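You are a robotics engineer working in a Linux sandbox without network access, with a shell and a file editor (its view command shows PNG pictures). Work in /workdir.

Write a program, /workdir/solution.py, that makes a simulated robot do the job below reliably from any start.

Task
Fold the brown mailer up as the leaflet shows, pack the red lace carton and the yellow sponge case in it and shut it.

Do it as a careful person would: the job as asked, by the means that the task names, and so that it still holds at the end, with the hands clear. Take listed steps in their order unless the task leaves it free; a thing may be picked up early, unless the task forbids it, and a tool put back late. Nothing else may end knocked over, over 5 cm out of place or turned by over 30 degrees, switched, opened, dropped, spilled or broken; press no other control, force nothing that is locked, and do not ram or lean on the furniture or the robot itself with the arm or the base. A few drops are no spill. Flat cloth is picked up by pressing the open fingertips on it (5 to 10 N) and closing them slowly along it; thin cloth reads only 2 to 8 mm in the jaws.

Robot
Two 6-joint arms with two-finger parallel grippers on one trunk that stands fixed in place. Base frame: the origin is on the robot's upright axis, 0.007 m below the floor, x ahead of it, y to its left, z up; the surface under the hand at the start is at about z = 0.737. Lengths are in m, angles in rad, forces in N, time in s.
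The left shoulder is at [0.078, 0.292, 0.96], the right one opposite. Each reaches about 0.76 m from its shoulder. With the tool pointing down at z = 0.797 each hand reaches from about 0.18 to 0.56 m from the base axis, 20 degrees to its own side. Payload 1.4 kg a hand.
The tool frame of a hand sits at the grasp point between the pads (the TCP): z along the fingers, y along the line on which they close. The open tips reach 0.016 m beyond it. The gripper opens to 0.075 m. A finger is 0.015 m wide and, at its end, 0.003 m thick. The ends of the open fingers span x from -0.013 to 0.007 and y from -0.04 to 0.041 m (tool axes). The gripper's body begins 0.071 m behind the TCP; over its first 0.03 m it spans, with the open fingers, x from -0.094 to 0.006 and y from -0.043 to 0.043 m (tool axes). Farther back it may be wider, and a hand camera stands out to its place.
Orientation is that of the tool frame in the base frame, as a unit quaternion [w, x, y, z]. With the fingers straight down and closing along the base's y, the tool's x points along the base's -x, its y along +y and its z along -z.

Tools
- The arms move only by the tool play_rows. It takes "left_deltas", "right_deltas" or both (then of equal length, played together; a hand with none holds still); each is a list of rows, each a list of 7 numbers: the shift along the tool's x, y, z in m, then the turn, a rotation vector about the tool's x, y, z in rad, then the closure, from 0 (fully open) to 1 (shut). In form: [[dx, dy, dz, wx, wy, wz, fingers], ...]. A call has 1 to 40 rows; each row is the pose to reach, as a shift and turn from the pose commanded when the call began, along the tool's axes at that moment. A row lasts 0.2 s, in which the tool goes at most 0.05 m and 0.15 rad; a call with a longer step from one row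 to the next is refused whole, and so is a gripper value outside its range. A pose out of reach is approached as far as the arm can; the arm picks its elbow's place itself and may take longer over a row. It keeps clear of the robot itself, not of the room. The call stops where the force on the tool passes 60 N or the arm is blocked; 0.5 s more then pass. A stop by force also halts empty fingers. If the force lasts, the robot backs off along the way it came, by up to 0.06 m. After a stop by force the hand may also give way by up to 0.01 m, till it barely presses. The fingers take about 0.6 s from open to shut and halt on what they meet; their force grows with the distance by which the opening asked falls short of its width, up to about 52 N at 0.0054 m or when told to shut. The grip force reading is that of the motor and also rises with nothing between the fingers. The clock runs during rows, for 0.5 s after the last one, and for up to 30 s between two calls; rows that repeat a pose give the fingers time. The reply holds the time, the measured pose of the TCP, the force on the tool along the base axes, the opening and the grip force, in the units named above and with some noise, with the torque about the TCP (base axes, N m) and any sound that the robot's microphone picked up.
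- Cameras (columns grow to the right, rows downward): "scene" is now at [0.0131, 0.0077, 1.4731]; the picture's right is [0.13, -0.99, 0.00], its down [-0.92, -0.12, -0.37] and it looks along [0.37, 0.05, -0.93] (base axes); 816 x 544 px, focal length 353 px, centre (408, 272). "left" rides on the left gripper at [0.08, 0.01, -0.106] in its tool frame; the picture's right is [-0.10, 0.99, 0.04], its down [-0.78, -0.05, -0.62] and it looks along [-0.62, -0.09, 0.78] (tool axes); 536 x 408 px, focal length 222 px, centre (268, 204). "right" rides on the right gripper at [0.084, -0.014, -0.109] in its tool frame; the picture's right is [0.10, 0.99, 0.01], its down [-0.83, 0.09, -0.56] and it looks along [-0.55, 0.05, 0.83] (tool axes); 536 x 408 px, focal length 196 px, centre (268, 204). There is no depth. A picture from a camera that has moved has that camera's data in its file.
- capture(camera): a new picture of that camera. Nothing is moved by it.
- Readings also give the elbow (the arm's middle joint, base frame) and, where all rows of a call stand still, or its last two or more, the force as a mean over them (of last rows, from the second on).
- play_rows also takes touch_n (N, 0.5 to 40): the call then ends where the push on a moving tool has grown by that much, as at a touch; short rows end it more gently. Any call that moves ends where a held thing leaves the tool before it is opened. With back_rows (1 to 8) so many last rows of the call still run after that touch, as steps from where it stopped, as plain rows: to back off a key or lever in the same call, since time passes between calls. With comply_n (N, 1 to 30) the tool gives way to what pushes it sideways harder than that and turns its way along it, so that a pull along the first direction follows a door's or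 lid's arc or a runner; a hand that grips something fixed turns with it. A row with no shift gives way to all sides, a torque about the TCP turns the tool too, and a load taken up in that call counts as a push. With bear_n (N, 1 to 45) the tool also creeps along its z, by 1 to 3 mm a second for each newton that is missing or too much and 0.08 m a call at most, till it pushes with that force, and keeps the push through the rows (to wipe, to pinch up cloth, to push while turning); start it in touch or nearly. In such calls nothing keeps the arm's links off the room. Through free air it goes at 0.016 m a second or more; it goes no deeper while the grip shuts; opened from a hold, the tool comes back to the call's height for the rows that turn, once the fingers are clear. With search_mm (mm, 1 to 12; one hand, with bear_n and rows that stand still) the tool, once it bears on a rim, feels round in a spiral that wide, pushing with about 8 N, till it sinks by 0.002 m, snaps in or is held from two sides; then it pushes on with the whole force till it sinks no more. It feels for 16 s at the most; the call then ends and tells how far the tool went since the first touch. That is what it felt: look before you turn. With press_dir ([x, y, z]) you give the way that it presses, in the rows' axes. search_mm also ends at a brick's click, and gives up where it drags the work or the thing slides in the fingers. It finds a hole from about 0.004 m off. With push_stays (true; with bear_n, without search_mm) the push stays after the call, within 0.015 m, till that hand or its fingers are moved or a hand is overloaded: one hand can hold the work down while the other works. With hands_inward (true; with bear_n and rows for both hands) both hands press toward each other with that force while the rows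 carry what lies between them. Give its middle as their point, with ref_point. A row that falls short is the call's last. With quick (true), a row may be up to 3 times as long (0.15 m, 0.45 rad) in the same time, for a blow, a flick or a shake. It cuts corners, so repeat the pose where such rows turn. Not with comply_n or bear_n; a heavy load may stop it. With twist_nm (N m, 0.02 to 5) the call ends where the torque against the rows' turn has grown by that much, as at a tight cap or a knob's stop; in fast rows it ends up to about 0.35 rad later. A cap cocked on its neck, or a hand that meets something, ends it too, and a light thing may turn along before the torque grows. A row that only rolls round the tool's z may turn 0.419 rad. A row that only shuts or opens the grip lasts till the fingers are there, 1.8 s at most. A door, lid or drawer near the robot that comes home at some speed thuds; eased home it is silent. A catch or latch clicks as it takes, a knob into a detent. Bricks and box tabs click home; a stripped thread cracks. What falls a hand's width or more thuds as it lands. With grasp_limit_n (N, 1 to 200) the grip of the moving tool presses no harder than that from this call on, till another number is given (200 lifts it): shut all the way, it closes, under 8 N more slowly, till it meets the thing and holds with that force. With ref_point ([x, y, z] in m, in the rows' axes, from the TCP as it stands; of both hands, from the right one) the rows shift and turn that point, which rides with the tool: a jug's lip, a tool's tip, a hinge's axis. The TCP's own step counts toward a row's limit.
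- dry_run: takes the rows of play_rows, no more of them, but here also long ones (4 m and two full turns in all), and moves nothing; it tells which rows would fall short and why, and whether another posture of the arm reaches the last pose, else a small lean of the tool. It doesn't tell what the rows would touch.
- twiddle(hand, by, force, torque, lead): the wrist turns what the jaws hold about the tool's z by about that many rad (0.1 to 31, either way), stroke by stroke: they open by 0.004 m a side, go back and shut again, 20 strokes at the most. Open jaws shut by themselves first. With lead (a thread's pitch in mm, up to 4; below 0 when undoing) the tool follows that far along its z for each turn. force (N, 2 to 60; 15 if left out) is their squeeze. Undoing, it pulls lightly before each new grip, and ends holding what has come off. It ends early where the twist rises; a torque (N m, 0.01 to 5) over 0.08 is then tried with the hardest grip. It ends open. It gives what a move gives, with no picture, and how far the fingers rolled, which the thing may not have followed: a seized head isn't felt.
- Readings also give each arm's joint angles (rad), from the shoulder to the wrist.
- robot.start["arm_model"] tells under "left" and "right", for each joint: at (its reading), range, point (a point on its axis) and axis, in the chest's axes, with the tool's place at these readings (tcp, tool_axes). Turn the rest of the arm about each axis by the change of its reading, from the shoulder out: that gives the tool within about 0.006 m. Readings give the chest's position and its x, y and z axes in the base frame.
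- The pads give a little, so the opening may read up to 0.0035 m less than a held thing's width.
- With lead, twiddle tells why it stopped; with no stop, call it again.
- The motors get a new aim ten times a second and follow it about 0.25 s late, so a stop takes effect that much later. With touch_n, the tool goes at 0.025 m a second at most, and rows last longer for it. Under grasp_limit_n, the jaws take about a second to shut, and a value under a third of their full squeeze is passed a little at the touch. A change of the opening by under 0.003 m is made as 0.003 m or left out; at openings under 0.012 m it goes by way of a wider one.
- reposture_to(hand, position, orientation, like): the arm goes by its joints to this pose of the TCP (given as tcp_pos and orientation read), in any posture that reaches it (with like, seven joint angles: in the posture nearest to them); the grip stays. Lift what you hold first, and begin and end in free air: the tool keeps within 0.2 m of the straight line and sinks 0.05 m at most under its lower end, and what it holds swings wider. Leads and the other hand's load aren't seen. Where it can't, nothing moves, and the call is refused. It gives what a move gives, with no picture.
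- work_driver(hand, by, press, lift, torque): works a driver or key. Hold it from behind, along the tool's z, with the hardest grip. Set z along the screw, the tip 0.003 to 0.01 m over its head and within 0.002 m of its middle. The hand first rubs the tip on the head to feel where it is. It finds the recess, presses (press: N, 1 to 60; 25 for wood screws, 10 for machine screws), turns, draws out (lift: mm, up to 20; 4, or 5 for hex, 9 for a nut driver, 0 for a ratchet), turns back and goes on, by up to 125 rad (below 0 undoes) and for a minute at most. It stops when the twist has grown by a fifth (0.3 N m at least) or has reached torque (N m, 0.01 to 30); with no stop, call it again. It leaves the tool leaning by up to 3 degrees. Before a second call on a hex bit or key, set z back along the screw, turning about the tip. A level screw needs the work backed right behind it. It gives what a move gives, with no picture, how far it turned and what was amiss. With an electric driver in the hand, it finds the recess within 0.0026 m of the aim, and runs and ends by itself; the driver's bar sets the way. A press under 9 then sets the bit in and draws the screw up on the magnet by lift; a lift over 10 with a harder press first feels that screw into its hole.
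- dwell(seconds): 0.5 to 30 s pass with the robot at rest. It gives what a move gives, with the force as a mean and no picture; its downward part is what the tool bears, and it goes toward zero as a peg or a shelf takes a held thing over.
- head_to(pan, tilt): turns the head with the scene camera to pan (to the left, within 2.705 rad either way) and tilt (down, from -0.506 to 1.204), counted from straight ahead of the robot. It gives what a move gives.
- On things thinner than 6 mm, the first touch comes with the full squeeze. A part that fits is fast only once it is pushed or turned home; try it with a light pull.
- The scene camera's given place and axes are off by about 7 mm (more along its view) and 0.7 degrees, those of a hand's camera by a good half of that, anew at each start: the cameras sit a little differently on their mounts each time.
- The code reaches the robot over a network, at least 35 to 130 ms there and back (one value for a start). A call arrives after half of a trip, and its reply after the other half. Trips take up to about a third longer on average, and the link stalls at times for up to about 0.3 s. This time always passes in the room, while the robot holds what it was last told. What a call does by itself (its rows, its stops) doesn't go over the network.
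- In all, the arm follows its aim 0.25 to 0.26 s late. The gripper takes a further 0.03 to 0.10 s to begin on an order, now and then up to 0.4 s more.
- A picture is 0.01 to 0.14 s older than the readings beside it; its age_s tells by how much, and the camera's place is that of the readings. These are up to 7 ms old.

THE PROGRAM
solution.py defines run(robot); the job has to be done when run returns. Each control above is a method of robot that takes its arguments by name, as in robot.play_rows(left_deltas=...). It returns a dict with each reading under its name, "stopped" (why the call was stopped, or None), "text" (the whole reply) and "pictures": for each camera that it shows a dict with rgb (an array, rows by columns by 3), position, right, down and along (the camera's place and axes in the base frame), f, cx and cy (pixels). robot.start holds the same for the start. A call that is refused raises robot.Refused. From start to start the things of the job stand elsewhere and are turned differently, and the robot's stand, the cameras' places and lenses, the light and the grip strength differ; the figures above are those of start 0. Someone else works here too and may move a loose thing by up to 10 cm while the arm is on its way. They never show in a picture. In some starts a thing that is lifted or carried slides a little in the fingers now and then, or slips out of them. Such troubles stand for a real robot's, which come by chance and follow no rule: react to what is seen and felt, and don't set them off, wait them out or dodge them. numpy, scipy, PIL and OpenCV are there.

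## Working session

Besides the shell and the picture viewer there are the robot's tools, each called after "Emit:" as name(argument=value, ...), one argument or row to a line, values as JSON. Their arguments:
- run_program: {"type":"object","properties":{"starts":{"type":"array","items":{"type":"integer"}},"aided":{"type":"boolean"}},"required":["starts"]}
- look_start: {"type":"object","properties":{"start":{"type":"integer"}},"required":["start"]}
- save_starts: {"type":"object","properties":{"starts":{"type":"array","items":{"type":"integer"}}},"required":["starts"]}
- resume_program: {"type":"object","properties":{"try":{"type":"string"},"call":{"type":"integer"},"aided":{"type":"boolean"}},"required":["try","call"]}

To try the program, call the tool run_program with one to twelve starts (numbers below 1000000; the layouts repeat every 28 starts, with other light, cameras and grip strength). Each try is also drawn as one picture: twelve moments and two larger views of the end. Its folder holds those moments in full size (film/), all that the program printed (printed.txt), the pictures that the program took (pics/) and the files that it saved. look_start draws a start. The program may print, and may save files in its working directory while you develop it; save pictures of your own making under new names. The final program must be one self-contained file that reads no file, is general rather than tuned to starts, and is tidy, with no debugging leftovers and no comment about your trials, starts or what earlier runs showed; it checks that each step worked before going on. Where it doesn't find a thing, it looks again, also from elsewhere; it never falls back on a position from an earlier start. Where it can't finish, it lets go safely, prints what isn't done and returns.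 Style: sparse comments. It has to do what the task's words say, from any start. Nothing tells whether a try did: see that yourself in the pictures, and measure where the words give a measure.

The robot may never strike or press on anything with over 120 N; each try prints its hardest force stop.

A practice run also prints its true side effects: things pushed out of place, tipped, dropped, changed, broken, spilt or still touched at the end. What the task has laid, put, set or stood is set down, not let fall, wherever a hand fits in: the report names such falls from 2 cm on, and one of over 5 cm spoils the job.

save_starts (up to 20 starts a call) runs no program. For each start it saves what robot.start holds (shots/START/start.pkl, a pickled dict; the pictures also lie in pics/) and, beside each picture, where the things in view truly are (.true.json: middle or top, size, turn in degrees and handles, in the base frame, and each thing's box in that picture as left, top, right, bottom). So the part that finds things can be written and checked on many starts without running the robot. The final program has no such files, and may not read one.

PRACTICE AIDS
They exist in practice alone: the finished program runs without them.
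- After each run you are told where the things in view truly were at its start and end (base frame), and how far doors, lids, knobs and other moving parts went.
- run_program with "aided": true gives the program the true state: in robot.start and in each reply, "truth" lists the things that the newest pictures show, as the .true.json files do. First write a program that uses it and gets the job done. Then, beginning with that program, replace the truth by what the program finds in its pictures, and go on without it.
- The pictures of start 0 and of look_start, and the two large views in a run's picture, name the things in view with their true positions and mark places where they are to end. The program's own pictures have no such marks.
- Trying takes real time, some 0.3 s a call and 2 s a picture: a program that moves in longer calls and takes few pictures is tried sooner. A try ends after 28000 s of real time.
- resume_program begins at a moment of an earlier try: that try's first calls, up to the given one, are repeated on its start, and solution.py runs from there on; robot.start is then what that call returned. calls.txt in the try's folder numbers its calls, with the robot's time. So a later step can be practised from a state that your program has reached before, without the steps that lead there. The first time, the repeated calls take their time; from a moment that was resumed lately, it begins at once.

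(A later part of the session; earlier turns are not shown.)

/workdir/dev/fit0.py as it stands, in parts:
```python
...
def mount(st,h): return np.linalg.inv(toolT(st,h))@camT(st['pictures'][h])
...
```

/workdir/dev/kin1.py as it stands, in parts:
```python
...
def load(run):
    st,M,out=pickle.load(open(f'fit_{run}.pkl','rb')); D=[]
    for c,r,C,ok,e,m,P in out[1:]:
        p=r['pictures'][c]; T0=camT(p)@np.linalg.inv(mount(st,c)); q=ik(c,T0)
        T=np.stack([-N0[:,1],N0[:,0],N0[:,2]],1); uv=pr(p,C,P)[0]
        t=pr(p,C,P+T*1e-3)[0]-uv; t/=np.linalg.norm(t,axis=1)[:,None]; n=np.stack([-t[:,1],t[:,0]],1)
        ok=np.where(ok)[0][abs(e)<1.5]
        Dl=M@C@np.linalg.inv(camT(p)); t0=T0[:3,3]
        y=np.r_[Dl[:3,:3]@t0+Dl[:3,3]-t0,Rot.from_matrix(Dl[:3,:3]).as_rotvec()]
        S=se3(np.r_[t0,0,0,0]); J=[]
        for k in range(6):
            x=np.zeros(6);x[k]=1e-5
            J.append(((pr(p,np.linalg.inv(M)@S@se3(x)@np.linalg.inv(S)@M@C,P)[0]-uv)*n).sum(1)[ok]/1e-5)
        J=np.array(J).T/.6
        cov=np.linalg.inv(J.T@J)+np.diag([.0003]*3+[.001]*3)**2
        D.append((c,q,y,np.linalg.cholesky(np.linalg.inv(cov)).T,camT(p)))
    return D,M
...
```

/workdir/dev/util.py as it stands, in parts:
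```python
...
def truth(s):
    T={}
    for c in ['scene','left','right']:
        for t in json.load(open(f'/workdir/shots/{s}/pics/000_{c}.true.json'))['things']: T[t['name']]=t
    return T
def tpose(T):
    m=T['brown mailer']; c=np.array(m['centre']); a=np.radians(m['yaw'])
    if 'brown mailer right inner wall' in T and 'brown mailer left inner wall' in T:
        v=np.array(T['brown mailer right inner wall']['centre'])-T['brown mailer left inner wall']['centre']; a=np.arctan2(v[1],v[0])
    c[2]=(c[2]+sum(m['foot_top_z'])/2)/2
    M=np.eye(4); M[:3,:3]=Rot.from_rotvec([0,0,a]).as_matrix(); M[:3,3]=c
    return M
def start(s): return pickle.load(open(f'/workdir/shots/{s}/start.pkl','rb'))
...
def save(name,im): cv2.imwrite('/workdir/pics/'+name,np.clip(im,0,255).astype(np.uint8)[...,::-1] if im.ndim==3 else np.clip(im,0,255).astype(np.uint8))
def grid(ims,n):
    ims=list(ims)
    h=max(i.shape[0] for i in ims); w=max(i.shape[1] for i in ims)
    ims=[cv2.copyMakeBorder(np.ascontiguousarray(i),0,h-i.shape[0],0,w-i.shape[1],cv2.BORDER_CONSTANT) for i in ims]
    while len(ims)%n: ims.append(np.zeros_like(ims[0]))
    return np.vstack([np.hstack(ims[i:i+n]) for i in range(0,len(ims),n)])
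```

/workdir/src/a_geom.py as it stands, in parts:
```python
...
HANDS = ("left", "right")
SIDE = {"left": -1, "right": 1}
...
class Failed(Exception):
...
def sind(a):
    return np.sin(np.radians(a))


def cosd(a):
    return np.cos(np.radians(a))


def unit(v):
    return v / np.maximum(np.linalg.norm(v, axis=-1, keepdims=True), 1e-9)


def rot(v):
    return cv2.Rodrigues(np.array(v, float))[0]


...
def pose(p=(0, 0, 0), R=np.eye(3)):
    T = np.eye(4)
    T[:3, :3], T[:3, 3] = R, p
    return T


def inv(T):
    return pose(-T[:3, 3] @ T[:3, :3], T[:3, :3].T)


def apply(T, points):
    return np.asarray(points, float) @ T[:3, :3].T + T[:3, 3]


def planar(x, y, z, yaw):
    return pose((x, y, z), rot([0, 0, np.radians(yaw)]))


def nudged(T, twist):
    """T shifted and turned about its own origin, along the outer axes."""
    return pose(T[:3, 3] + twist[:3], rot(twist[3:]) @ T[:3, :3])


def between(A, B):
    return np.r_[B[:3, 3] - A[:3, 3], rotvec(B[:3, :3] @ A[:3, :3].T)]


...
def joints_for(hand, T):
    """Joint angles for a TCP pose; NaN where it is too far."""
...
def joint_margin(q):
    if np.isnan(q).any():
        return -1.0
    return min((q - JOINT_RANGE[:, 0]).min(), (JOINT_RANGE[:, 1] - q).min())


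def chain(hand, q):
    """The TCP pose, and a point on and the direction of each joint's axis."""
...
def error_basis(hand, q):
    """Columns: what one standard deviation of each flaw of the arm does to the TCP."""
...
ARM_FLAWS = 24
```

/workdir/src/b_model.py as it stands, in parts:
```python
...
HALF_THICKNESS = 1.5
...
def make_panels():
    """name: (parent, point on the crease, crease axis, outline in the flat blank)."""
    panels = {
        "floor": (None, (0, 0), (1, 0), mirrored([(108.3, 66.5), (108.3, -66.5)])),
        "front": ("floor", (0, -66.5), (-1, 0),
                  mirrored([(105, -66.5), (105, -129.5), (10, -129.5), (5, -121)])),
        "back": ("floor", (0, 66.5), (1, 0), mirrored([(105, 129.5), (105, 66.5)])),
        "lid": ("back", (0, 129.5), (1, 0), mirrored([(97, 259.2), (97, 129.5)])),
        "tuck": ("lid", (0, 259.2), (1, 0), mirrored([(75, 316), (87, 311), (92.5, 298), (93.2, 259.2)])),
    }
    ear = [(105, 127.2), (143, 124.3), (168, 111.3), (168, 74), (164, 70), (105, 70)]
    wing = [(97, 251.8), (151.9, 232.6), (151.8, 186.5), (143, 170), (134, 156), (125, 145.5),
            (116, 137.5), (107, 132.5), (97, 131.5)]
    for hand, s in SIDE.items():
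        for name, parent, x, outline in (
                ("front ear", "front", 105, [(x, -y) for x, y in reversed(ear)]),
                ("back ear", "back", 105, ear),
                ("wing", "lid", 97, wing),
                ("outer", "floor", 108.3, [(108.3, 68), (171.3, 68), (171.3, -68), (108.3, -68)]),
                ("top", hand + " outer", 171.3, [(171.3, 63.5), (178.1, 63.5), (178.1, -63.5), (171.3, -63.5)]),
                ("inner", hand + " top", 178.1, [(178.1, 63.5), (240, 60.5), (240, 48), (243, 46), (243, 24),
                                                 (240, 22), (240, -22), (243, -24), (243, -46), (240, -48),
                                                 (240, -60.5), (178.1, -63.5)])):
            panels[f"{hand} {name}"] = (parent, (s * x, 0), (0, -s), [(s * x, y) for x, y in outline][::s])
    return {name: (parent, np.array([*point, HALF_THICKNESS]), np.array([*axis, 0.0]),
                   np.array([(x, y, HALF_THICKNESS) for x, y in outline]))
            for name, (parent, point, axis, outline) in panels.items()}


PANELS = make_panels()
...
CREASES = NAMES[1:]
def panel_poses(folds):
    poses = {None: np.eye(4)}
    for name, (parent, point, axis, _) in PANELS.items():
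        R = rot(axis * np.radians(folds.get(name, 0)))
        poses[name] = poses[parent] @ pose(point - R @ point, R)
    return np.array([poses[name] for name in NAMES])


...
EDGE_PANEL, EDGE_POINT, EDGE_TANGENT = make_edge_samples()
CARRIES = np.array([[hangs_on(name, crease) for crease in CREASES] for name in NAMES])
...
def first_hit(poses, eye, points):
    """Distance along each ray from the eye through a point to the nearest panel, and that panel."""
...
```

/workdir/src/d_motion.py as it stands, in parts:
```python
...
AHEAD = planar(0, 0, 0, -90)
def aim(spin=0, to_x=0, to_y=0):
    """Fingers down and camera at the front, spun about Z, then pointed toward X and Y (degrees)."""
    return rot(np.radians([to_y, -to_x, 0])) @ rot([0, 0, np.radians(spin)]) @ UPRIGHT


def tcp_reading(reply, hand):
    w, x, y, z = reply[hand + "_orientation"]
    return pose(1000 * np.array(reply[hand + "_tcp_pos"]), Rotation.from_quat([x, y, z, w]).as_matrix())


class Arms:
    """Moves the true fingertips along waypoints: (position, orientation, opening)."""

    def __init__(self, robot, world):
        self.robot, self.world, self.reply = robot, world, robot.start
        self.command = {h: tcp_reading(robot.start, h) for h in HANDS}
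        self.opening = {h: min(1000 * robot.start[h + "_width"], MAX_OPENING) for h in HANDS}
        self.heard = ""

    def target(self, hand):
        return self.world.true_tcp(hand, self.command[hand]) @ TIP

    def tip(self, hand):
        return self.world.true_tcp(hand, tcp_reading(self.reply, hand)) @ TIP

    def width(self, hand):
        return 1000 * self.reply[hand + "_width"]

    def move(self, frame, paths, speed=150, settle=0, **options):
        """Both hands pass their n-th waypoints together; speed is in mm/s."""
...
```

```bash
cd /workdir/src && cat > c_world.py <<'EOF'


# ---------------------------------------------------------------- seeing

def camera_reading(picture):
    R = np.stack([picture[k] for k in ("right", "down", "along")], 1)
    return pose(1000 * np.array(picture["position"]), Rotation.from_matrix(R).as_matrix())


def sample(image, uv):
    return map_coordinates(image, [uv[..., 1], uv[..., 0]], order=1, mode="nearest")


class View:
    def __init__(self, camera, picture):
        self.camera, self.reading = camera, camera_reading(picture)
        self.f, self.centre = picture["f"], np.array([picture["cx"], picture["cy"]]) - 0.5
        self.rgb = np.asarray(picture["rgb"])
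        self.size = np.array(self.rgb.shape[1::-1])
        self.red = cv2.GaussianBlur(self.rgb[..., 0].astype(np.float32), (0, 0), 0.6)
        logs = np.log(cv2.GaussianBlur(self.rgb.astype(np.float32), (0, 0), 0.8) + 3)
        self.warmth, self.blueness = logs[..., 0] - logs[..., 1], logs[..., 2] - logs[..., 1]

    def project(self, C, points):
        d = (points - C[:3, 3]) @ C[:3, :3]
        return self.centre + self.f * d[..., :2] / np.maximum(d[..., 2:], 1e-3)

    def shows(self, uv, margin=5):
        return ((uv > margin) & (uv < self.size - 1 - margin)).all(-1)


class World:
    """One Gaussian belief about the flaws of arms and cameras, the mailer's place and its folds."""

    LENS = {"scene": np.arange(0, 6), "left": np.arange(6, 12), "right": np.arange(12, 18)}
    ARM = {"left": 18 + np.arange(ARM_FLAWS), "right": 18 + ARM_FLAWS + np.arange(ARM_FLAWS)}
    PLACE = 18 + 2 * ARM_FLAWS + np.arange(4)
    FOLD = PLACE[-1] + 1 + np.arange(len(CREASES))
    PLAY = FOLD[-1] + 1 + np.arange(6)

    def __init__(self, start):
        self.mount = {h: inv(tcp_reading(start, h)) @ camera_reading(start["pictures"][h]) for h in HANDS}
        self.x = np.zeros(self.PLAY[-1] + 1)
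        self.P = np.eye(len(self.x))
        self.reset(self.LENS["scene"], 0, [5, 5, 8, 0.008, 0.008, 0.008])
        for h in HANDS:
            self.reset(self.LENS[h], 0, [3, 3, 6, 0.005, 0.005, 0.005])
        self.reset(self.PLACE, [380, 0, 732, -90], [100, 100, 8, 30])
        self.reset(self.FOLD, 0, 0.05)
        self.hues = {}

    def reset(self, index, value, spread):
        self.x[index] = value
        self.P[index, :] = self.P[:, index] = 0
        self.P[index, index] = np.square(spread)

    def expect(self, crease, angle, spread):
        self.reset(self.FOLD[CREASES.index(crease)], angle, spread)

    def loosen(self, shift, turn):
        self.P[self.PLACE, self.PLACE] += np.square([shift, shift, 0, turn])

    @property
    def box(self):
        return planar(*self.x[self.PLACE])

    @property
    def folds(self):
        return dict(zip(CREASES, self.x[self.FOLD]))

    def true_tcp(self, hand, T):
        q = joints_for(hand, T)
        if np.isnan(q).any():
            raise Failed(f"a pose is out of the {hand} arm's reach")
        return nudged(T, error_basis(hand, q) @ self.x[self.ARM[hand]])

    def command_for(self, hand, wanted):
        T = wanted
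        for _ in range(3):
            T = nudged(T, between(self.true_tcp(hand, T), wanted))
        if joint_margin(joints_for(hand, T)) < 0.02:
            print(hand, np.round(wanted, 2), joints_for(hand, T))  # DEV
            raise Failed(f"a pose is out of the {hand} arm's range")
        return T

    def camera(self, view):
        """The camera's true pose, and its derivative (a twist about the lens) by the belief."""
        name, J = view.camera, np.zeros((6, len(self.x)))
        C = view.reading
        if name in HANDS:
            T = C @ inv(self.mount[name])
            J[:, self.ARM[name]] = error_basis(name, joints_for(name, T))
            J[:, self.PLAY] = np.eye(6)
            C = nudged(T, J @ self.x) @ self.mount[name]
            J[:3] += np.cross(J[3:].T, C[:3, 3] - T[:3, 3]).T
        e = self.x[self.LENS[name]]
        J[:, self.LENS[name]] = np.kron(np.eye(2), C[:3, :3])
        return C @ pose(e[:3], rot(e[3:])), J

    def outline(self, view, C):
        """Visible points of the mailer's silhouette: panel, place, pixel and outward normal."""
        poses = self.box @ panel_poses(self.folds)
        R, eye = poses[EDGE_PANEL, :3, :3], C[:3, 3]
        points = np.einsum("nij,nj->ni", R, EDGE_POINT) + poses[EDGE_PANEL, :3, 3]
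        tangents = np.einsum("nij,nj->ni", R, EDGE_TANGENT)
        across = unit(np.cross(points - eye, tangents))
        across *= np.sign((across * np.cross(R[:, :, 2], tangents)).sum(1))[:, None]
        points += HALF_THICKNESS * np.sign((across * R[:, :, 2]).sum(1))[:, None] * R[:, :, 2]
        uv = view.project(C, points)
        t = unit(view.project(C, points + tangents) - uv)
        normals = np.c_[-t[:, 1], t[:, 0]]
        gain = ((view.project(C, points + across) - uv) * normals).sum(1)
        normals *= np.sign(gain)[:, None]
        keep = view.shows(uv)
        for pixels in (1, 4):
            beside = points + across * pixels / np.maximum(abs(gain), 0.05)[:, None]
            keep[keep] = first_hit(poses, eye, beside[keep])[1] < 0
        return EDGE_PANEL[keep], points[keep], uv[keep], normals[keep]

    def slopes(self, view, C, J_camera, panel, points, normals):
        """How far each edge point moves across its edge in the picture, by the belief."""
        uv = view.project(C, points)
        g = np.stack([((view.project(C, points + 0.1 * e) - uv) * normals).sum(1) * 10 for e in np.eye(3)], 1)
        J = -np.hstack([g, np.cross(points - C[:3, 3], g)]) @ J_camera
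        J[:, self.PLACE] = np.c_[g, np.radians(np.cross(points - self.box[:3, 3], g)[:, 2])]
        for k, T in enumerate((self.box @ panel_poses(self.folds))[1:]):
            _, point, axis, _ = PANELS[CREASES[k]]
            moment = np.cross(points - apply(T, point), g) @ T[:3, :3] @ axis
            J[:, self.FOLD[k]] = np.radians(moment) * CARRIES[panel, k]
        return J

    def find_edges(self, view, uv, normals, reach):
        """Offset of the best step from card to table along each normal, and where there is one."""
        card, table = self.hues[view.camera]
        steps = np.arange(-np.ceil(reach.max()) - 3, np.ceil(reach.max()) + 3.01, 0.5)
        line = uv[:, None] + normals[:, None] * steps[:, None]
        share = (sample(view.warmth, line) - table) / (card - table)
        red = sample(view.red, line)
        offsets = steps[6:-6]
        drop = red[:, 5:-7] - red[:, 7:-5]
        score = drop * (share[:, :-12] > 0.72) * (share[:, 12:] < 0.33) * (red[:, 2:-10] > 1.15 * red[:, 10:-2])
        score = score * np.maximum(1 - 0.5 * (offsets / reach[:, None]) ** 2, 0) * (abs(offsets) <= reach[:, None])
        best = score.argmax(1)
        near = np.maximum(drop, 0) ** 2 * (abs(offsets - offsets[best][:, None]) <= 1.5)
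        return near @ offsets / (near.sum(1) + 1e-9), score.max(1) > 2

    def observe(self, view, rounds=9):
        """Fits the belief to a picture; gives the number of edge points that then agree."""
        self.reset(self.PLAY, 0, [0.6, 0.6, 0.5, 0.002, 0.002, 0.002])
        x0, information = self.x.copy(), np.linalg.inv(self.P)
        for k in range(rounds):
            C, J_camera = self.camera(view)
            panel, points, uv, normals = self.outline(view, C)
            if len(uv) < 15:
                self.x = x0
                return 0
            J = self.slopes(view, C, J_camera, panel, points, normals)
            spread = np.sqrt(np.einsum("ni,ni->n", J @ self.P, J))
            reach = np.clip(3 * spread, 0, 40) * 0.65 ** max(k - 1, 0) + 2.5
            offset, found = self.find_edges(view, uv, normals, reach)
            scale = np.maximum(reach / 3.5, 0.8)
            weight = found / (1 + (offset / scale) ** 2) / 1.2 ** 2
            H = information + J.T @ (J * weight[:, None])
            self.x = self.x + np.linalg.solve(H, J.T @ (weight * offset) - information @ (self.x - x0))
        self.P = np.linalg.inv(H)
        agree = found & (abs(offset) < 1.5)
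        dev_seen(self, view, uv, agree)  # DEV
        return int(agree.sum())

    def search_blank(self, view, reach, turns):
        """Best place and turn of the flat blank within reach of the believed ones, and its score."""
        cell, half = 4, 85
        x, y, z, yaw = self.x[self.PLACE]
        span = cell * np.arange(-half - reach // cell, half + reach // cell + 1)
        X, Y = np.meshgrid(x + span, y + span)
        uv = view.project(self.camera(view)[0], np.stack([X, Y, 0 * X + z + 3], -1))
        seen = view.shows(uv, 1)
        warmth = sample(view.warmth, uv)
        table = np.percentile(warmth[seen], 12)
        level = warmth - table
        sign = ((seen & (level > 0.5) & (level < 1.15)) * 1.0 - (seen & (level < 0.22))).astype(np.float32)
        best = (-np.inf,)
        for turn in yaw + turns:
            mask = np.zeros((2 * half + 1,) * 2, np.uint8)
            for _, _, _, outline in PANELS.values():
                corners = apply(planar(0, 0, 0, turn), outline)[:, :2] / cell + half
                cv2.fillPoly(mask, [np.round(corners).astype(np.int32)], 1)
            rim = cv2.dilate(mask, np.ones((15, 15), np.uint8))
            _, score, _, (i, j) = cv2.minMaxLoc(cv2.matchTemplate(sign, (2.0 * mask - rim).astype(np.float32),
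                                                                 cv2.TM_CCORR))
            if score / rim.sum() > best[0]:
                best = (score / rim.sum(), i, j, turn, mask > 0, rim > mask)
        score, i, j, turn, inside, around = best
        window = np.s_[j:j + 2 * half + 1, i:i + 2 * half + 1]
        if score > 0.15:
            self.hues[view.camera] = (np.median(warmth[window][inside & (sign[window] > 0)]),
                                      np.median(warmth[window][around & (sign[window] < 0)]))
        return np.array([x + span[i + half], y + span[j + half], z, turn]), score
EOF
cat > z_dev.py <<'EOF'


import pickle, time, os
np.set_printoptions(precision=1, suppress=True, linewidth=200)
DEV = dict(n=0, log=[], verbose=True)
def dev_played(arms, rows):
    r = arms.reply
    DEV['log'].append(('play', getattr(arms.robot, '_n', 0), {k: v for k, v in r.items() if k != 'pictures'}, dict(arms.command), dict(arms.opening), arms.world.x.copy(), arms.world.P.copy()))
    extra = [l for l in r['text'].split('\n') if not l.startswith(('left', 'right', 'chest', 'head', 'time_s'))]
    B = inv(arms.world.box)
    s = '#%d t%.0f' % (getattr(arms.robot, '_n', 0), r['time_s'])
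    for h in HANDS:
        p = (B @ arms.tip(h))[:3, 3]; e = p - (B @ arms.target(h))[:3, 3]
        if h in rows or np.linalg.norm(e) > 3:
            s += ' | %s %s e%s F%s w%.0f' % (h[0].upper() if h in rows else h[0], p.round(0).astype(int).tolist(), e.round(1).tolist(), (B[:3, :3] @ r[h + '_contact_force']).round(0).astype(int).tolist(), arms.width(h))
    if DEV['verbose'] or extra: print(s.replace(', ', ','), *extra)
def dev_draw(world, view, im=None, k=1):
    im = view.rgb.copy() if im is None else im
    C = world.camera(view)[0]
    poses = world.box @ panel_poses(world.folds)
    pts = np.einsum('nij,nj->ni', poses[EDGE_PANEL, :3, :3], EDGE_POINT) + poses[EDGE_PANEL, :3, 3]
    vis = first_hit(poses, C[:3, 3], pts)[0] > np.linalg.norm(pts - C[:3, 3], axis=1) - 4
    uv = view.project(C, pts[vis])
    for u in uv[view.shows(uv)]: cv2.circle(im, tuple(np.round((u + .5) * k - .5).astype(int)), 0 if k == 1 else 1, (0, 255, 255), -1)
    return im
def dev_seen(world, view, uv, agree):
    DEV['n'] += 1
    im = dev_draw(world, view)
    for u, a in zip(uv, agree): cv2.circle(im, tuple(np.round(u).astype(int)), 1, (255, 0, 255) if a else (255, 0, 0), -1)
    cv2.imwrite('seen_%02d.jpg' % DEV['n'], im[..., ::-1])
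    print('  seen', DEV['n'], view.camera, agree.sum(), 'of', len(uv), world.x[world.PLACE], dev_short({k: v for k, v in world.folds.items() if abs(v) > 1}))
def dev_short(f):
    return ' '.join('%s=%.0f' % (k.replace('left ', 'L').replace('right ', 'R').replace('front ear', 'fe').replace('back ear', 'be'), v) for k, v in f.items())
def dev_truth(r):
    if 'truth' not in r: return
    f = {}
    for t in r['truth']:
        n = t['name'].replace('brown mailer ', '').replace(' wall', '').replace('lid wing', 'wing').replace(' flap', '')
        if 'now' in t: f[n] = t['now']
        if n == 'brown mailer': print('  TRUE', t['centre'], t['yaw'], 'tilt', t['tilt'], end=' ')
    print(dev_short({k: f[k] for k in CREASES if k in f}))
    return f
def dev_run(robot, job, resume, body):
    if resume:
        run, call = resume
        log = pickle.load(open('/workdir/runs/%s/log.pkl' % run, 'rb'))
        job.world.mount, job.world.hues = log[0][1:3]
        e = [e for e in log if e[0] == 'play' and e[1] <= call][-1]
        job.arms.command, job.arms.opening = dict(e[3]), dict(e[4])
        e = [e for e in log[1:] if e[1] <= call][-1]
        job.world.x, job.world.P = e[-2].copy(), e[-1].copy()
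    DEV['log'].append(('head', job.world.mount, job.world.hues, robot.start))
    try:
        body(job)
    except Exception:
        import traceback; traceback.print_exc(file=__import__('sys').stdout)
    pickle.dump(DEV['log'], open('log.pkl', 'wb'))
EOF
cat > e_job.py <<'EOF'


# ---------------------------------------------------------------- the job

class Job:
    def __init__(self, robot):
        self.robot = robot
        self.world = World(robot.start)
        self.arms = Arms(robot, self.world)

    def view(self, camera):
        reply = self.robot.capture(camera=camera)
        dev_truth(reply)  # DEV
        DEV['log'].append(['pic', self.robot._n, camera, reply, self.world.x.copy(), self.world.P.copy()])  # DEV
        return View(camera, reply["pictures"][camera])

    def look(self, camera):
        count = self.world.observe(self.view(camera))
        DEV['log'][-1] += [self.world.x.copy(), self.world.P.copy()]  # DEV
        return count

    def go(self, speed=150, settle=0, **paths):
        self.arms.move(self.world.box, paths, speed, settle)

    def park(self, *hands):
        self.arms.move(AHEAD, {h: [((SIDE[h] * 400, 300, 930), aim(), 0)] for h in hands}, 220)

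    def find_blank(self):
        world = self.world
        self.park(*HANDS)
        view = self.view("scene")
        place, score = world.search_blank(view, 240, np.arange(-72, 73, 3))
        print('blank', place, score, world.hues)  # DEV
        world.reset(world.PLACE, place, [30, 30, 8, 5])
        world.observe(view)

    def calibrate(self):
        world = self.world
        x, y, z, _ = world.x[world.PLACE]
        frame = planar(x, y, z, -90)
        stations = [(130, -30, 170, 0, 0, 10), (150, 0, 70, 0, 0, 0), (130, 0, 70, -75, -25, 0),
                    (130, 130, 80, 0, 0, 35), (150, 20, 90, 45, -35, 0)]
        for k, (dx, dy, dz, spin, to_x, to_y) in enumerate(stations):
            self.arms.move(frame, {h: [((s * dx, dy, dz), aim(s * spin, s * to_x, to_y), 0)]
                                   for h, s in SIDE.items()}, 200, settle=2)
            for h in HANDS:
                view = self.view(h)
                if k == 0:
                    print(world.search_blank(view, 60, np.arange(-8, 9, 2)), world.hues)
                world.observe(view)
EOF
cat > /workdir/dev/build.sh <<'EOF'
#!/bin/bash
# usage: build.sh exp.py
cd /workdir && cat src/a_geom.py src/b_model.py src/c_world.py src/d_motion.py src/e_job.py src/z_dev.py dev/$1 > solution.py && python3 -m py_compile solution.py
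EOF
chmod +x /workdir/dev/build.sh
cat > /workdir/dev/x.py <<'EOF'
def body(j):
    j.find_blank(); j.calibrate()
    j.park('left')
    for R in (aim(), aim(0,0,20), aim(0,0,40), aim(0,0,-20), aim(0,-30,0)):
        print('---')
        j.go(right=[((230,130,40),R,0)])
        for z in (8,4,2,0,-2,-4,-7,-10,-14):
            j.go(40,1,right=[((230,130,z),R,0)])
        j.go(right=[((230,130,40),R,0)])
def run(robot): dev_run(robot, Job(robot), None, body)
EOF
/workdir/dev/build.sh x.py
cat > /workdir/dev/t1.py <<'EOF'
import sys,os,time; sys.path.insert(0,'/workdir'); os.chdir('/tmp')
import util as U
from solution import *
for s in range(28):
    st=U.start(s); w=World(st); v=View('scene',st['pictures']['scene']); t=time.time()
    place,score=w.search_blank(v,240,np.arange(-72,73,3)); M=U.tpose(U.truth(s))
    w.reset(w.PLACE,place,[30,30,8,5]); print(s,round(score,2),np.round(w.hues['scene'],2).tolist(),M[:3,3]*1000,U.truth(s)['brown mailer']['yaw'],end=''); w.observe(v)
print(time.time()-t)
for h in HANDS: print(joints_for(h,tcp_reading(st,h))*100,st[h+'_joint angles'],between(chain(h,joints_for(h,tcp_reading(st,h)))[0],tcp_reading(st,h)))
EOF
python3 /workdir/dev/t1.py | cut -c1-200 | sed 's/\(\.[0-9][0-9]\)[0-9]*/\1/g'
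```

```text
0 0.18 [nan, -0.23] [301.   52.  738.8] -75.0  seen 1 scene 0 of 330 [304.  52. 732. -75.] 
1 0.19 [nan, -0.21] [351.  -13.  733.8] -95.0  seen 2 scene 0 of 332 [336.  -8. 732. -96.] 
2 0.22 [nan, -0.17] [402.  -77.  732.2] -97.0  seen 3 scene 0 of 329 [412. -84. 732. -99.] 
3 0.16 [nan, -0.18] [340.  -49.  731.2] -82.0  seen 4 scene 0 of 330 [344. -40. 732. -81.] 
4 0.27 [nan, -0.18] [458.  -63.  736.8] -123.0  seen 5 scene 0 of 326 [ 460.  -52.  732. -123.] 
numpy/_core/fromnumeric.py:3860: RuntimeWarning: Mean of empty slice.
  return _methods._mean(a, axis=axis, dtype=dtype,
numpy/_core/_methods.py:144: RuntimeWarning: invalid value encountered in divide
  ret = ret.dtype.type(ret / rcount)
Traceback (most recent call last):
  File "/workdir/dev/t1.py", line 7, in <module>
    w.reset(w.PLACE,place,[30,30,8,5]); print(s,round(score,2),np.round(w.hues['scene'],2).tolist(),M[:3,3]*1000,U.truth(s)['brown mailer']['yaw'],end=''); w.observe(v)
                                                                        ~~~~~~^^^^^^^^^
KeyError: 'scene'
```

```bash
cd /workdir && python3 - <<'EOF'
s=open('src/c_world.py').read()
s=s.replace("(level > 0.5) & (level < 1.15)) * 1.0 - (seen & (level < 0.22))","(level > 0.33) & (level < 0.85)) * 1.0 - (seen & (level < 0.15))")
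open('src/c_world.py','w').write(s)
EOF
dev/build.sh x.py; python3 /workdir/dev/t1.py | cut -c1-200 | sed 's/\(\.[0-9][0-9]\)[0-9]*/\1/g'
```

```text
0 0.8 [0.12, -0.23] [301.   52.  738.8] -75.0  seen 1 scene 213 of 330 [296.6  49.8 736.1 -74.3] 
1 0.71 [0.15, -0.23] [351.  -13.  733.8] -95.0  seen 2 scene 193 of 330 [346.2 -11.4 734.8 -95.2] 
2 0.87 [0.20, -0.18] [402.  -77.  732.2] -97.0  seen 3 scene 281 of 329 [405.1 -83.2 728.  -97.8] 
3 0.67 [0.18, -0.18] [340.  -49.  731.2] -82.0  seen 4 scene 212 of 330 [343.4 -46.4 728.6 -82.1] 
4 0.58 [0.12, -0.20] [458.  -63.  736.8] -123.0  seen 5 scene 262 of 326 [ 460.5  -52.8  732.4 -122.7] 
5 0.3 [0.21, -0.11] [338.  -94.  726.8] -143.0  seen 6 scene 191 of 328 [ 339.9  -87.1  724.2 -143.3] 
6 0.43 [0.14, -0.18] [342.   86.  727.2] -87.0  seen 7 scene 244 of 330 [333.8  81.3 727.3 -86.9] 
7 0.78 [0.11, -0.30] [429.  -84.  737.8] -71.0  seen 8 scene 223 of 325 [427.1 -89.4 727.  -70.8] 
8 0.72 [0.10, -0.31] [315.  -47.  725.2] -94.0  seen 9 scene 181 of 332 [316.4 -54.  721.3 -94.5] 
9 0.21 [0.21, -0.11] [374.  -28.  739.2] -86.0  seen 10 scene 272 of 329 [374.6 -33.9 739.8 -85.7] 
10 0.75 [0.25, -0.07] [ 380.  -124.   721.8] -82.0  seen 11 scene 258 of 329 [ 380.1 -126.   729.2  -82.7] 
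11 0.46 [0.18, -0.15] [399.  -60.  730.2] -83.0  seen 12 scene 251 of 327 [394.3 -53.3 729.5 -83. ] 
12 0.86 [0.18, -0.23] [397.    2.  732.8] -72.0  seen 13 scene 261 of 327 [394.3  -3.9 729.9 -71.7] 
13 0.79 [0.18, -0.23] [386.   13.  733.2] -95.0  seen 14 scene 244 of 330 [379.3  11.7 733.9 -95.2] 
14 0.82 [0.25, -0.10] [329.  -85.  733.2] -99.0  seen 15 scene 287 of 332 [333.6 -80.1 724.8 -99.7] 
15 0.71 [0.27, -0.17] [360.  -61.  739.8] -104.0  seen 16 scene 169 of 330 [ 352.4  -63.   732.9 -103.4] 
16 0.72 [0.21, -0.10] [ 379.  -124.   728.8] -99.0  seen 17 scene 219 of 330 [ 373.8 -109.4  726.3  -98.6] 
17 0.92 [0.31, -0.07] [390.  -28.  735.8] -96.0  seen 18 scene 311 of 330 [384.2 -23.  733.5 -95.3] 
18 0.57 [0.14, -0.18] [410.  -29.  739.2] -85.0  seen 19 scene 200 of 329 [404.5 -36.9 733.  -84.7] 
19 0.85 [0.11, -0.28] [389.   43.  726.8] -97.0  seen 20 scene 291 of 329 [388.3  52.  725.3 -97.3] 
20 0.29 [0.30, -0.02] [396.  -14.  723.8] -110.0  seen 21 scene 270 of 327 [ 393.3   -5.7  720.2 -109.4] 
21 0.71 [0.12, -0.28] [415.   -7.  726.8] -91.0  seen 22 scene 211 of 330 [417.5 -13.  726.  -91.2] 
22 0.68 [0.23, -0.07] [407.   75.  732.8] -114.0  seen 23 scene 287 of 325 [ 404.3   78.4  732.4 -114.5] 
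23 0.69 [0.20, -0.15] [ 442.  -106.   740.8] -64.0  seen 24 scene 179 of 326 [ 451.6 -113.3  731.1  -63.8] 
24 0.84 [0.23, -0.12] [313.   54.  723.2] -63.0  seen 25 scene 252 of 330 [306.9  50.3 732.4 -62.6] 
25 0.77 [0.31, -0.11] [339.  -26.  727.2] -68.0  seen 26 scene 248 of 331 [335.9 -26.9 723.3 -68.2] 
26 0.8 [0.17, -0.20] [359.  -21.  724.8] -50.0  seen 27 scene 228 of 331 [368.2 -36.6 726.2 -49.7] 
27 0.88 [0.17, -0.25] [358.  -15.  740.8] -80.0  seen 28 scene 285 of 330 [354.7 -12.8 733.9 -79.4] 
0.20
[ 52.1  23.9 151.  139.1 157.4  51.9] [0.52, 0.23, 0.0, 1.51, 1.39, 1.57, 0.51] [ 0. -0. -0. -0. -0. -0.]
[ 38.5  38.9 146.9 127.9 156.6  38.3] [0.38, 0.38, 0.0, 1.46, 1.27, 1.56, 0.38] [-0.  0.  0.  0. -0. -0.]
```

```bash
cd /workdir && sed -i 's/(level > 0.33) & (level < 0.85)) \* 1.0 - (seen & (level < 0.15))/(level > 0.22) \& (level < 0.75)) * 1.0 - (seen \& (level < 0.12))/' src/c_world.py && dev/build.sh x.py
```

```text
(no output)
```

Emit:
run_program(
  starts=[13],
  aided=true,
)

```text
start 13: the program ran to its end; ended at 56 s after 51 calls; force stops 0; side effects: none; picture: runs/006_start13/film.png
truly, at the start (base frame, m): brown mailer middle [0.386, 0.013, 0.733], turned -95.0 degrees; red lace carton middle [0.41, 0.41, 0.741], turned 165.0 degrees; brown mailer inside top [0.39, 0.013, 0.735], turned -95.0 degrees; yellow sponge case middle [0.406, -0.316, 0.741], turned -24.0 degrees; brown mailer right front ear middle [0.278, -0.113, 0.733], turned to -0.0 degrees (shut 90.0, open 0.0); brown mailer left wall top middle [0.402, 0.187, 0.733], turned to 0.0 degrees (shut 90.0, open 0.0); brown mailer left outer wall middle [0.399, 0.152, 0.733], turned to 0.0 degrees (shut 90.0, open 0.0); brown mailer left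 front ear middle [0.302, 0.156, 0.733], turned to -0.0 degrees (shut 90.0, open 0.0); brown mailer right outer wall middle [0.374, -0.126, 0.733], turned to 0.0 degrees (shut 90.0, open 0.0); brown mailer left inner wall middle [0.405, 0.221, 0.733], turned to 0.0 degrees (shut 90.0, open 0.0); brown mailer right wall top middle [0.371, -0.161, 0.733], turned to 0.0 degrees (shut 90.0, open 0.0); brown mailer right inner wall middle [0.368, -0.195, 0.733], turned to 0.0 degrees (shut 90.0, open 0.0); brown mailer front wall middle [0.289, 0.022, 0.733], turned to 0.0 degrees (shut 90.0, open 0.0); brown mailer left back ear middle [0.495, 0.139, 0.733], turned to 0.0 degrees (shut 90.0, open 0.0); brown mailer right back ear middle [0.471, -0.13, 0.733], turned to 0.0 degrees (shut 90.0, open 0.0); brown mailer back wall middle [0.484, 0.004, 0.733], turned to -0.0 degrees (shut 90.0, open 0.0)
truly, at the end (base frame, m): brown mailer middle [0.386, 0.013, 0.733], turned -95.0 degrees; red lace carton middle [0.41, 0.41, 0.741], turned 165.0 degrees; brown mailer inside top [0.39, 0.013, 0.735], turned -95.0 degrees; yellow sponge case middle [0.406, -0.316, 0.741], turned -24.0 degrees; brown mailer right back ear middle [0.471, -0.13, 0.733], turned to 0.0 degrees (shut 90.0, open 0.0); brown mailer right inner wall middle [0.368, -0.195, 0.733], turned to 0.0 degrees (shut 90.0, open 0.0); brown mailer right wall top middle [0.371, -0.161, 0.733], turned to 0.0 degrees (shut 90.0, open 0.0); brown mailer right lid wing middle [0.571, -0.125, 0.733], turned to 0.0 degrees (shut 90.0, open 0.0); brown mailer right outer wall middle [0.374, -0.126, 0.733], turned to 0.0 degrees (shut 90.0, open 0.0); brown mailer back wall middle [0.484, 0.004, 0.733], turned to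 -0.0 degrees (shut 90.0, open 0.0); brown mailer right front ear middle [0.278, -0.113, 0.733], turned to -0.0 degrees (shut 90.0, open 0.0); brown mailer lid middle [0.58, -0.004, 0.733], turned to 0.0 degrees (shut 90.0, open 0.0); brown mailer tuck flap middle [0.672, -0.013, 0.733], turned to -0.0 degrees (shut 90.0, open 0.0); brown mailer left inner wall middle [0.405, 0.221, 0.733], turned to 0.0 degrees (shut 90.0, open 0.0); red t-shirt middle [0.743, -0.385, 0.764], its own corners (two of the hem, then the upper outer ends) [[0.663, -0.389, 0.733], [0.736, -0.381, 0.733], [0.791, -0.484, 0.733], [0.689, -0.308, 0.733]], the middle of its top edge [0.826, -0.409, 0.737], 20% lying open; brown mailer left wall top middle [0.402, 0.187, 0.733], turned to 0.0 degrees (shut 90.0, open 0.0)
truly, parts that move: brown mailer right front ear turns from 90 (shut) to 0 (open) degrees: -0 at the start, -0 to -0 on the way, -0 at the end; brown mailer left wall top turns from 90 (shut) to 0 (open) degrees: 0 at the start, 0 to 0 on the way, 0 at the end; brown mailer left outer wall turns from 90 (shut) to 0 (open) degrees: 0 at the start, 0 to 0 on the way, 0 at the end; brown mailer left front ear turns from 90 (shut) to 0 (open) degrees: -0 at the start, -0 to -0 on the way, -0 at the end; brown mailer right outer wall turns from 90 (shut) to 0 (open) degrees: 0 at the start, 0 to 0 on the way, 0 at the end; brown mailer left inner wall turns from 90 (shut) to 0 (open) degrees: 0 at the start, 0 to 0 on the way, 0 at the end; brown mailer right wall top turns from 90 (shut) to 0 (open) degrees: 0 at the start, 0 to 0 on the way, 0 at the end; brown mailer right inner wall turns from 90 (shut) to 0 (open) degrees: 0 at the start, 0 to 0 on the way, 0 at the end
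0,1] w0
#23 t26 | R [229,131,2] e[-0.7,0.7,0.3] F[0,0,1] w0
#24 t27 | R [229,130,1] e[-0.8,0.4,0.8] F[-1,0,1] w0
#25 t28 | R [229,131,-1] e[-1.3,0.5,1.4] F[1,-3,4] w0
#26 t29 | R [229,131,-1] e[-0.8,0.6,3.1] F[0,-3,4] w0
#27 t30 | R [229,130,-1] e[-0.6,0.3,5.5] F[1,-2,8] w0
#28 t30 | R [230,130,-2] e[-0.2,0.1,8.1] F[0,-2,11] w0
#29 t32 | R [230,130,-3] e[-0.5,-0.3,11.3] F[-1,4,16] w0
#30 t32 | R [230,130,39] e[-0.5,0.1,-1.0] F[0,-1,-2] w0
---
#31 t34 | R [230,130,40] e[-0.2,0.5,0.4] F[-1,7,-1] w0
#32 t35 | R [231,130,9] e[0.6,0.3,0.7] F[-1,1,2] w0
#33 t36 | R [230,130,5] e[0.0,-0.2,0.6] F[0,0,1] w0
#34 t37 | R [230,130,3] e[-0.1,-0.0,0.6] F[0,0,1] w0
#35 t38 | R [229,130,1] e[-0.6,-0.4,0.6] F[0,1,3] w0
#36 t39 | R [229,130,0] e[-0.6,-0.5,2.2] F[1,-3,5] w0
#37 t40 | R [230,130,0] e[0.2,-0.3,3.7] F[1,-3,10] w0
#38 t41 | R [230,129,-1] e[0.3,-0.7,6.1] F[2,-5,15] w0
#39 t42 | R [230,129,-1] e[0.3,-0.9,8.6] F[0,-2,20] w0
#40 t43 | R [231,129,-3] e[0.5,-1.0,11.5] F[1,-8,28] w0
#41 t44 | R [230,131,39] e[-0.1,1.0,-1.5] F[0,1,-3] w0
---
#42 t45 | R [230,130,40] e[-0.1,-0.2,-0.3] F[-1,3,-3] w0
#43 t47 | R [230,130,9] e[0.3,-0.2,1.1] F[0,0,1] w0
#44 t48 | R [230,130,4] e[-0.2,-0.2,0.1] F[0,-1,1] w0
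#45 t49 | R [229,129,2] e[-0.5,-0.5,0.5] F[1,0,1] w0
#46 t50 | R [230,130,2] e[-0.3,0.1,1.6] F[0,0,3] w0
#47 t51 | R [230,131,1] e[-0.3,0.6,3.1] F[2,-6,8] w0
#48 t52 | R [230,131,1] e[-0.1,1.3,4.5] F[2,-8,14] w0
#49 t53 | R [230,133,0] e[0.2,3.3,6.7] F[3,-14,23] w0
#50 t54 | R [230,136,-1] e[-0.1,5.8,9.2] F[3,-16,27] w0
#51 t55 | R [229,139,-1] e[-0.8,8.6,12.5] F[3,-17,30] w0
#52 t56 | R [231,129,38] e[0.9,-0.5,-1.8] F[0,0,-4] w0
---
Traceback (most recent call last):
  File "solution.py", line 610, in dev_run
    body(job)
    ~~~~^^^^^
  File "solution.py", line 619, in body
    j.go(right=[((230,130,40),R,0)])
    ~~~~^^^^^^^^^^^^^^^^^^^^^^^^^^^^
  File "solution.py", line 529, in go
    self.arms.move(self.world.box, paths, speed, settle)
    ~~~~~~~~~~~~~~^^^^^^^^^^^^^^^^^^^^^^^^^^^^^^^^^^^^^^
  File "solution.py", line 487, in move
    rows = {h: [(self.world.command_for(h, T @ inv(TIP)), opening)
                 ~~~~~~~~~~~~~~~~~~~~~~^^^^^^^^^^^^^^^^^
  File "solution.py", line 316, in command_for
    T = nudged(T, between(self.true_tcp(hand, T), wanted))
                          ~~~~~~~~~~~~~^^^^^^^^^
  File "solution.py", line 310, in true_tcp
    raise Failed(f"a pose is out of the {hand} arm's reach")
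<run_path>.Failed: a pose is out of the right arm's reach
```

```bash
cd /workdir && cat $(ls -d runs/* | tail -1)/printed.txt | cut -c1-200
```

```text
#2 t2 | L [-401,-81,197] e[-0.8,-1.3,-1.2] F[0,2,1] w0 | R [402,-79,197] e[2.0,1.4,-1.1] F[-1,-2,0] w0
  TRUE [0.386, 0.013, 0.733] -95.0 tilt 0 front=0 Lfe=-0 Lbe=0 Louter=0 Ltop=0 Linner=0 Rfe=-0 Rbe=0 Rwing=0 Router=0 Rtop=0 Rinner=0
blank [384.  12. 732. -96.] 0.8790753708305098 {'scene': (np.float32(0.1878926), np.float32(-0.240133))}
  seen 1 scene 296 of 330 [379.4  13.3 733.9 -95.2] 
#4 t5 | L [-127,-41,169] e[-0.1,0.8,-1.0] F[-1,-2,0] w0 | R [132,-18,170] e[-0.2,-0.3,0.1] F[2,-2,-2] w0
  TRUE [0.386, 0.013, 0.733] -95.0 tilt 0 front=0 back=-0 Lfe=-0 Lbe=0 Louter=0 Ltop=0 Linner=0 Rfe=-0 Rbe=0 Router=0 Rtop=0 Rinner=0
(array([391.4,  -2.7, 733.9, -95.2]), np.float64(0.7743612932398825)) {'scene': (np.float32(0.1878926), np.float32(-0.240133)), 'left': (np.float32(0.2236199), np.float32(-0.21071842))}
  seen 2 left 255 of 326 [379.2  12.3 731.2 -95.3] 
  TRUE [0.386, 0.013, 0.733] -95.0 tilt 0 front=0 back=-0 Lfe=-0 Lbe=0 Louter=0 Ltop=0 Linner=0 Rfe=-0 Rbe=0 Router=0 Rtop=0 Rinner=0
(array([375.2,  -3.7, 731.2, -93.3]), np.float64(0.8208706203549219)) {'scene': (np.float32(0.1878926), np.float32(-0.240133)), 'left': (np.float32(0.2236199), np.float32(-0.21071842)), 'right': (np.f
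  seen 3 right 240 of 295 [381.5  13.5 733.5 -95.2] 
#7 t7 | L [-150,-14,69] e[-1.1,1.4,-1.5] F[-1,-3,0] w0 | R [151,11,71] e[1.5,-0.0,0.6] F[2,-3,0] w0
  TRUE [0.386, 0.013, 0.733] -95.0 tilt 0 front=0 back=-0 Lfe=-0 Lbe=0 Louter=0 Ltop=0 Linner=0 Rfe=-0 Rbe=0 Router=0 Rtop=0 Rinner=0
  seen 4 left 137 of 224 [380.6  13.6 734.3 -95.1] 
  TRUE [0.386, 0.013, 0.733] -95.0 tilt 0 front=0 back=-0 Lfe=-0 Lbe=0 Louter=0 Ltop=0 Linner=0 Rfe=-0 Rbe=0 Router=0 Rtop=0 Rinner=0
  seen 5 right 126 of 228 [381.6  14.5 734.4 -95.1] 
#10 t10 | L [-129,-14,69] e[-0.4,-0.1,-0.9] F[0,2,-2] w0 | R [132,9,69] e[1.1,-0.2,-0.8] F[-1,3,-2] w0
  TRUE [0.386, 0.013, 0.733] -95.0 tilt 0 front=0 back=-0 Lfe=-0 Lbe=0 Louter=0 Ltop=0 Linner=0 Rfe=-0 Rbe=0 Router=0 Rtop=0 Rinner=0
  seen 6 left 159 of 191 [382.1  14.1 734.8 -95.1] 
  TRUE [0.386, 0.013, 0.733] -95.0 tilt 0 front=0 back=-0 Lfe=-0 Lbe=0 Louter=0 Ltop=0 Linner=0 Rfe=-0 Rbe=0 Router=0 Rtop=0 Rinner=0
  seen 7 right 125 of 171 [384.3  14.5 734.5 -94.9] 
#13 t14 | L [-139,113,81] e[0.2,-0.3,1.1] F[-1,-3,1] w0 | R [120,136,80] e[0.0,0.5,0.9] F[2,-1,-1] w0
  TRUE [0.386, 0.013, 0.733] -95.0 tilt 0 back=-0 lid=0 Lbe=0 Lwing=0 Louter=0 Ltop=0 Linner=0 Rbe=0 Rwing=0 Router=0 Rtop=0 Rinner=0
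  seen 8 left 149 of 160 [383.7  14.6 735.  -94.8] 
  TRUE [0.386, 0.013, 0.733] -95.0 tilt 0 back=-0 lid=0 Lbe=0 Lwing=0 Louter=0 Ltop=0 Linner=0 Rbe=0 Rwing=0 Router=0 Rtop=0 Rinner=0
  seen 9 right 134 of 145 [384.3  14.8 734.4 -94.7] 
#16 t17 | L [-148,3,90] e[1.2,-0.2,0.8] F[0,-3,1] w0 | R [151,28,90] e[1.1,0.9,0.6] F[-1,1,0] w0
  TRUE [0.386, 0.013, 0.733] -95.0 tilt 0 back=-0 Lfe=-0 Lbe=0 Louter=0 Ltop=0 Linner=0 Rfe=-0 Rbe=0 Rwing=0 Router=0 Rtop=0 Rinner=0
  seen 10 left 225 of 295 [384.1  14.8 734.5 -94.7] 
  TRUE [0.386, 0.013, 0.733] -95.0 tilt 0 back=-0 Lfe=-0 Lbe=0 Louter=0 Ltop=0 Linner=0 Rfe=-0 Rbe=0 Rwing=0 Router=0 Rtop=0 Rinner=0
  seen 11 right 228 of 285 [384.2  15.1 734.  -94.7] 
#19 t20 | L [-376,-117,197] e[0.9,-0.9,1.1] F[-2,4,0] w0
---
#20 t22 | R [230,129,40] e[0.0,-1.5,-0.3] F[2,-9,1] w0
#21 t24 | R [229,130,8] e[-0.6,0.3,0.3] F[0,-4,1] w0
#22 t25 | R [230,130,5] e[-0.5,0.2,0.5] F[0,0,1] w0
#23 t26 | R [229,131,2] e[-0.7,0.7,0.3] F[0,0,1] w0
#24 t27 | R [229,130,1] e[-0.8,0.4,0.8] F[-1,0,1] w0
#25 t28 | R [229,131,-1] e[-1.3,0.5,1.4] F[1,-3,4] w0
#26 t29 | R [229,131,-1] e[-0.8,0.6,3.1] F[0,-3,4] w0
#27 t30 | R [229,130,-1] e[-0.6,0.3,5.5] F[1,-2,8] w0
#28 t30 | R [230,130,-2] e[-0.2,0.1,8.1] F[0,-2,11] w0
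#29 t32 | R [230,130,-3] e[-0.5,-0.3,11.3] F[-1,4,16] w0
#30 t32 | R [230,130,39] e[-0.5,0.1,-1.0] F[0,-1,-2] w0
---
#31 t34 | R [230,130,40] e[-0.2,0.5,0.4] F[-1,7,-1] w0
#32 t35 | R [231,130,9] e[0.6,0.3,0.7] F[-1,1,2] w0
#33 t36 | R [230,130,5] e[0.0,-0.2,0.6] F[0,0,1] w0
#34 t37 | R [230,130,3] e[-0.1,-0.0,0.6] F[0,0,1] w0
#35 t38 | R [229,130,1] e[-0.6,-0.4,0.6] F[0,1,3] w0
#36 t39 | R [229,130,0] e[-0.6,-0.5,2.2] F[1,-3,5] w0
#37 t40 | R [230,130,0] e[0.2,-0.3,3.7] F[1,-3,10] w0
#38 t41 | R [230,129,-1] e[0.3,-0.7,6.1] F[2,-5,15] w0
#39 t42 | R [230,129,-1] e[0.3,-0.9,8.6] F[0,-2,20] w0
#40 t43 | R [231,129,-3] e[0.5,-1.0,11.5] F[1,-8,28] w0
#41 t44 | R [230,131,39] e[-0.1,1.0,-1.5] F[0,1,-3] w0
---
#42 t45 | R [230,130,40] e[-0.1,-0.2,-0.3] F[-1,3,-3] w0
#43 t47 | R [230,130,9] e[0.3,-0.2,1.1] F[0,0,1] w0
#44 t48 | R [230,130,4] e[-0.2,-0.2,0.1] F[0,-1,1] w0
#45 t49 | R [229,129,2] e[-0.5,-0.5,0.5] F[1,0,1] w0
#46 t50 | R [230,130,2] e[-0.3,0.1,1.6] F[0,0,3] w0
#47 t51 | R [230,131,1] e[-0.3,0.6,3.1] F[2,-6,8] w0
#48 t52 | R [230,131,1] e[-0.1,1.3,4.5] F[2,-8,14] w0
#49 t53 | R [230,133,0] e[0.2,3.3,6.7] F[3,-14,23] w0
#50 t54 | R [230,136,-1] e[-0.1,5.8,9.2] F[3,-16,27] w0
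#51 t55 | R [229,139,-1] e[-0.8,8.6,12.5] F[3,-17,30] w0
#52 t56 | R [231,129,38] e[0.9,-0.5,-1.8] F[0,0,-4] w0
---
Traceback (most recent call last):
  File "solution.py", line 610, in dev_run
    body(job)
    ~~~~^^^^^
  File "solution.py", line 619, in body
    j.go(right=[((230,130,40),R,0)])
    ~~~~^^^^^^^^^^^^^^^^^^^^^^^^^^^^
  File "solution.py", line 529, in go
    self.arms.move(self.world.box, paths, speed, settle)
    ~~~~~~~~~~~~~~^^^^^^^^^^^^^^^^^^^^^^^^^^^^^^^^^^^^^^
  File "solution.py", line 487, in move
    rows = {h: [(self.world.command_for(h, T @ inv(TIP)), opening)
                 ~~~~~~~~~~~~~~~~~~~~~~^^^^^^^^^^^^^^^^^
  File "solution.py", line 316, in command_for
    T = nudged(T, between(self.true_tcp(hand, T), wanted))
                          ~~~~~~~~~~~~~^^^^^^^^^
  File "solution.py", line 310, in true_tcp
    raise Failed(f"a pose is out of the {hand} arm's reach")
<run_path>.Failed: a pose is out of the right arm's reach
```

```bash
cd /workdir && python3 - <<'EOF'
s=open('src/z_dev.py').read()
s=s.replace("getattr(arms.robot, '_n', 0)","DEV['call']")
s=s.replace("DEV = dict(n=0, log=[], verbose=True)","""DEV = dict(n=0, log=[], verbose=True, call=0, out=None)
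_print = print
def print(*a, **k):
    k['file'] = DEV['out']; k['flush'] = True
    _print(*a, **k)
class Counted:
    def __init__(s, r): s.r = r; s.start = r.start; s.Refused = r.Refused
    def __getattr__(s, n):
        def f(**k):
            out = getattr(s.r, n)(**k); DEV['call'] += 1
            return out
        return f""")
s=s.replace("def dev_run(robot, job, resume, body):\n","def dev_run(robot, resume, body):\n    DEV['out'] = open('log.txt', 'w')\n    job = Job(Counted(robot))\n")
s=s.replace("        run, call = resume\n","        run, call = resume; DEV['call'] = call\n        if run.startswith('006'): call += 1\n")
s=s.replace("traceback.print_exc(file=__import__('sys').stdout)","print(''.join(l for l in traceback.format_exc().splitlines(True) if not l.strip().startswith(('~', '^'))))")
s+='''def dev_tr(j, cam='scene'):
    v = j.view(cam); return v
'''
open('src/z_dev.py','w').write(s)
s=open('src/e_job.py').read()
s=s.replace("self.robot._n","DEV['call']").replace("print(world.search_blank(view, 60, np.arange(-8, 9, 2)), world.hues)","world.search_blank(view, 60, np.arange(-8, 9, 2))")
open('src/e_job.py','w').write(s)
EOF
cat > dev/x.py <<'EOF'
def arc(x,a,r): return (x,-66.5-r*cosd(a),1.5+r*sind(a))
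def body(j):
    L=aim(0,20,0); R=aim(90,0,15)
    j.go(left=[((-85,20,60),L,0)],right=[((60,-140,60),R,0)])
    j.go(60,1,left=[((-85,20,10),L,0),((-85,20,-9),L,0)],right=[((60,-138,10),R,0),((60,-138,-1),R,0)])
    j.go(20,1,right=[((60,-126,-0.5),R,0)])
    j.view('right')
    def P(a,r):
        x,y,z=arc(60,a,r); return ((x,y-3,z-2),R,0)
    j.go(30,1,right=[P(a,57) for a in (5,10,20,30)])
    j.view('right')
    for top in (90,120,150):
        j.go(60,1,right=[P(a,50) for a in range(40,top+1,10)])
        j.view('right')
        j.go(100,1,right=[P(a,50) for a in range(top,15,-10)])
        j.view('right')
    j.robot.dwell(seconds=20)
    j.view('right')
def run(robot): dev_run(robot, ('006_start13',17), body)
EOF
dev/build.sh x.py
cat > dev/show.py <<'EOF'
#!/usr/bin/env python3
import sys,glob,os; sys.path.insert(0,'/workdir/dev')
from util import *
# show.py [run] [slice] [cols] [scale] [seen]
a=sys.argv[1:]+[None]*5
run=sorted(glob.glob('/workdir/runs/'+(a[0] if a[0] not in (None,'-') else '*')))[-1]
fs=sorted(glob.glob(run+'/seen_*.jpg')) if a[4] else [f for f in sorted(glob.glob(run+'/pics/*.png')) if not os.path.basename(f).startswith('000')]
if a[1] and a[1]!='-': fs=eval('fs[%s]'%a[1]) if ':' in a[1] else [fs[int(i)] for i in a[1].split(',')]
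ims=[]
for f in fs:
    im=cv2.imread(f)[...,::-1]
    im=im[20:428,140:676] if im.shape[1]>600 else im[::-1,::-1]
    k=float(a[3] or .75); im=cv2.resize(im,None,fx=k,fy=k,interpolation=cv2.INTER_AREA if k<1 else cv2.INTER_CUBIC)
    im=(255*(im/255.)**.8).astype(np.uint8)
    cv2.putText(im,os.path.basename(f)[:-4],(3,14),0,.5,(255,255,0),1); ims.append(im)
if ims: save('a.jpg',grid(ims,int(a[2] or 3)))
EOF
chmod +x dev/show.py; cat > dev/log <<'EOF'
#!/bin/bash
d=$(ls -d /workdir/runs/${1:-*} | tail -1); echo $d; cut -c1-190 $d/log.txt
EOF
chmod +x dev/log; sed -n 15,19p runs/006_start13/calls.txt
```

```text
15 17.1 s play_rows
16 17.2 s capture
17 17.4 s capture
18 19.7 s play_rows
19 22.1 s play_rows
```

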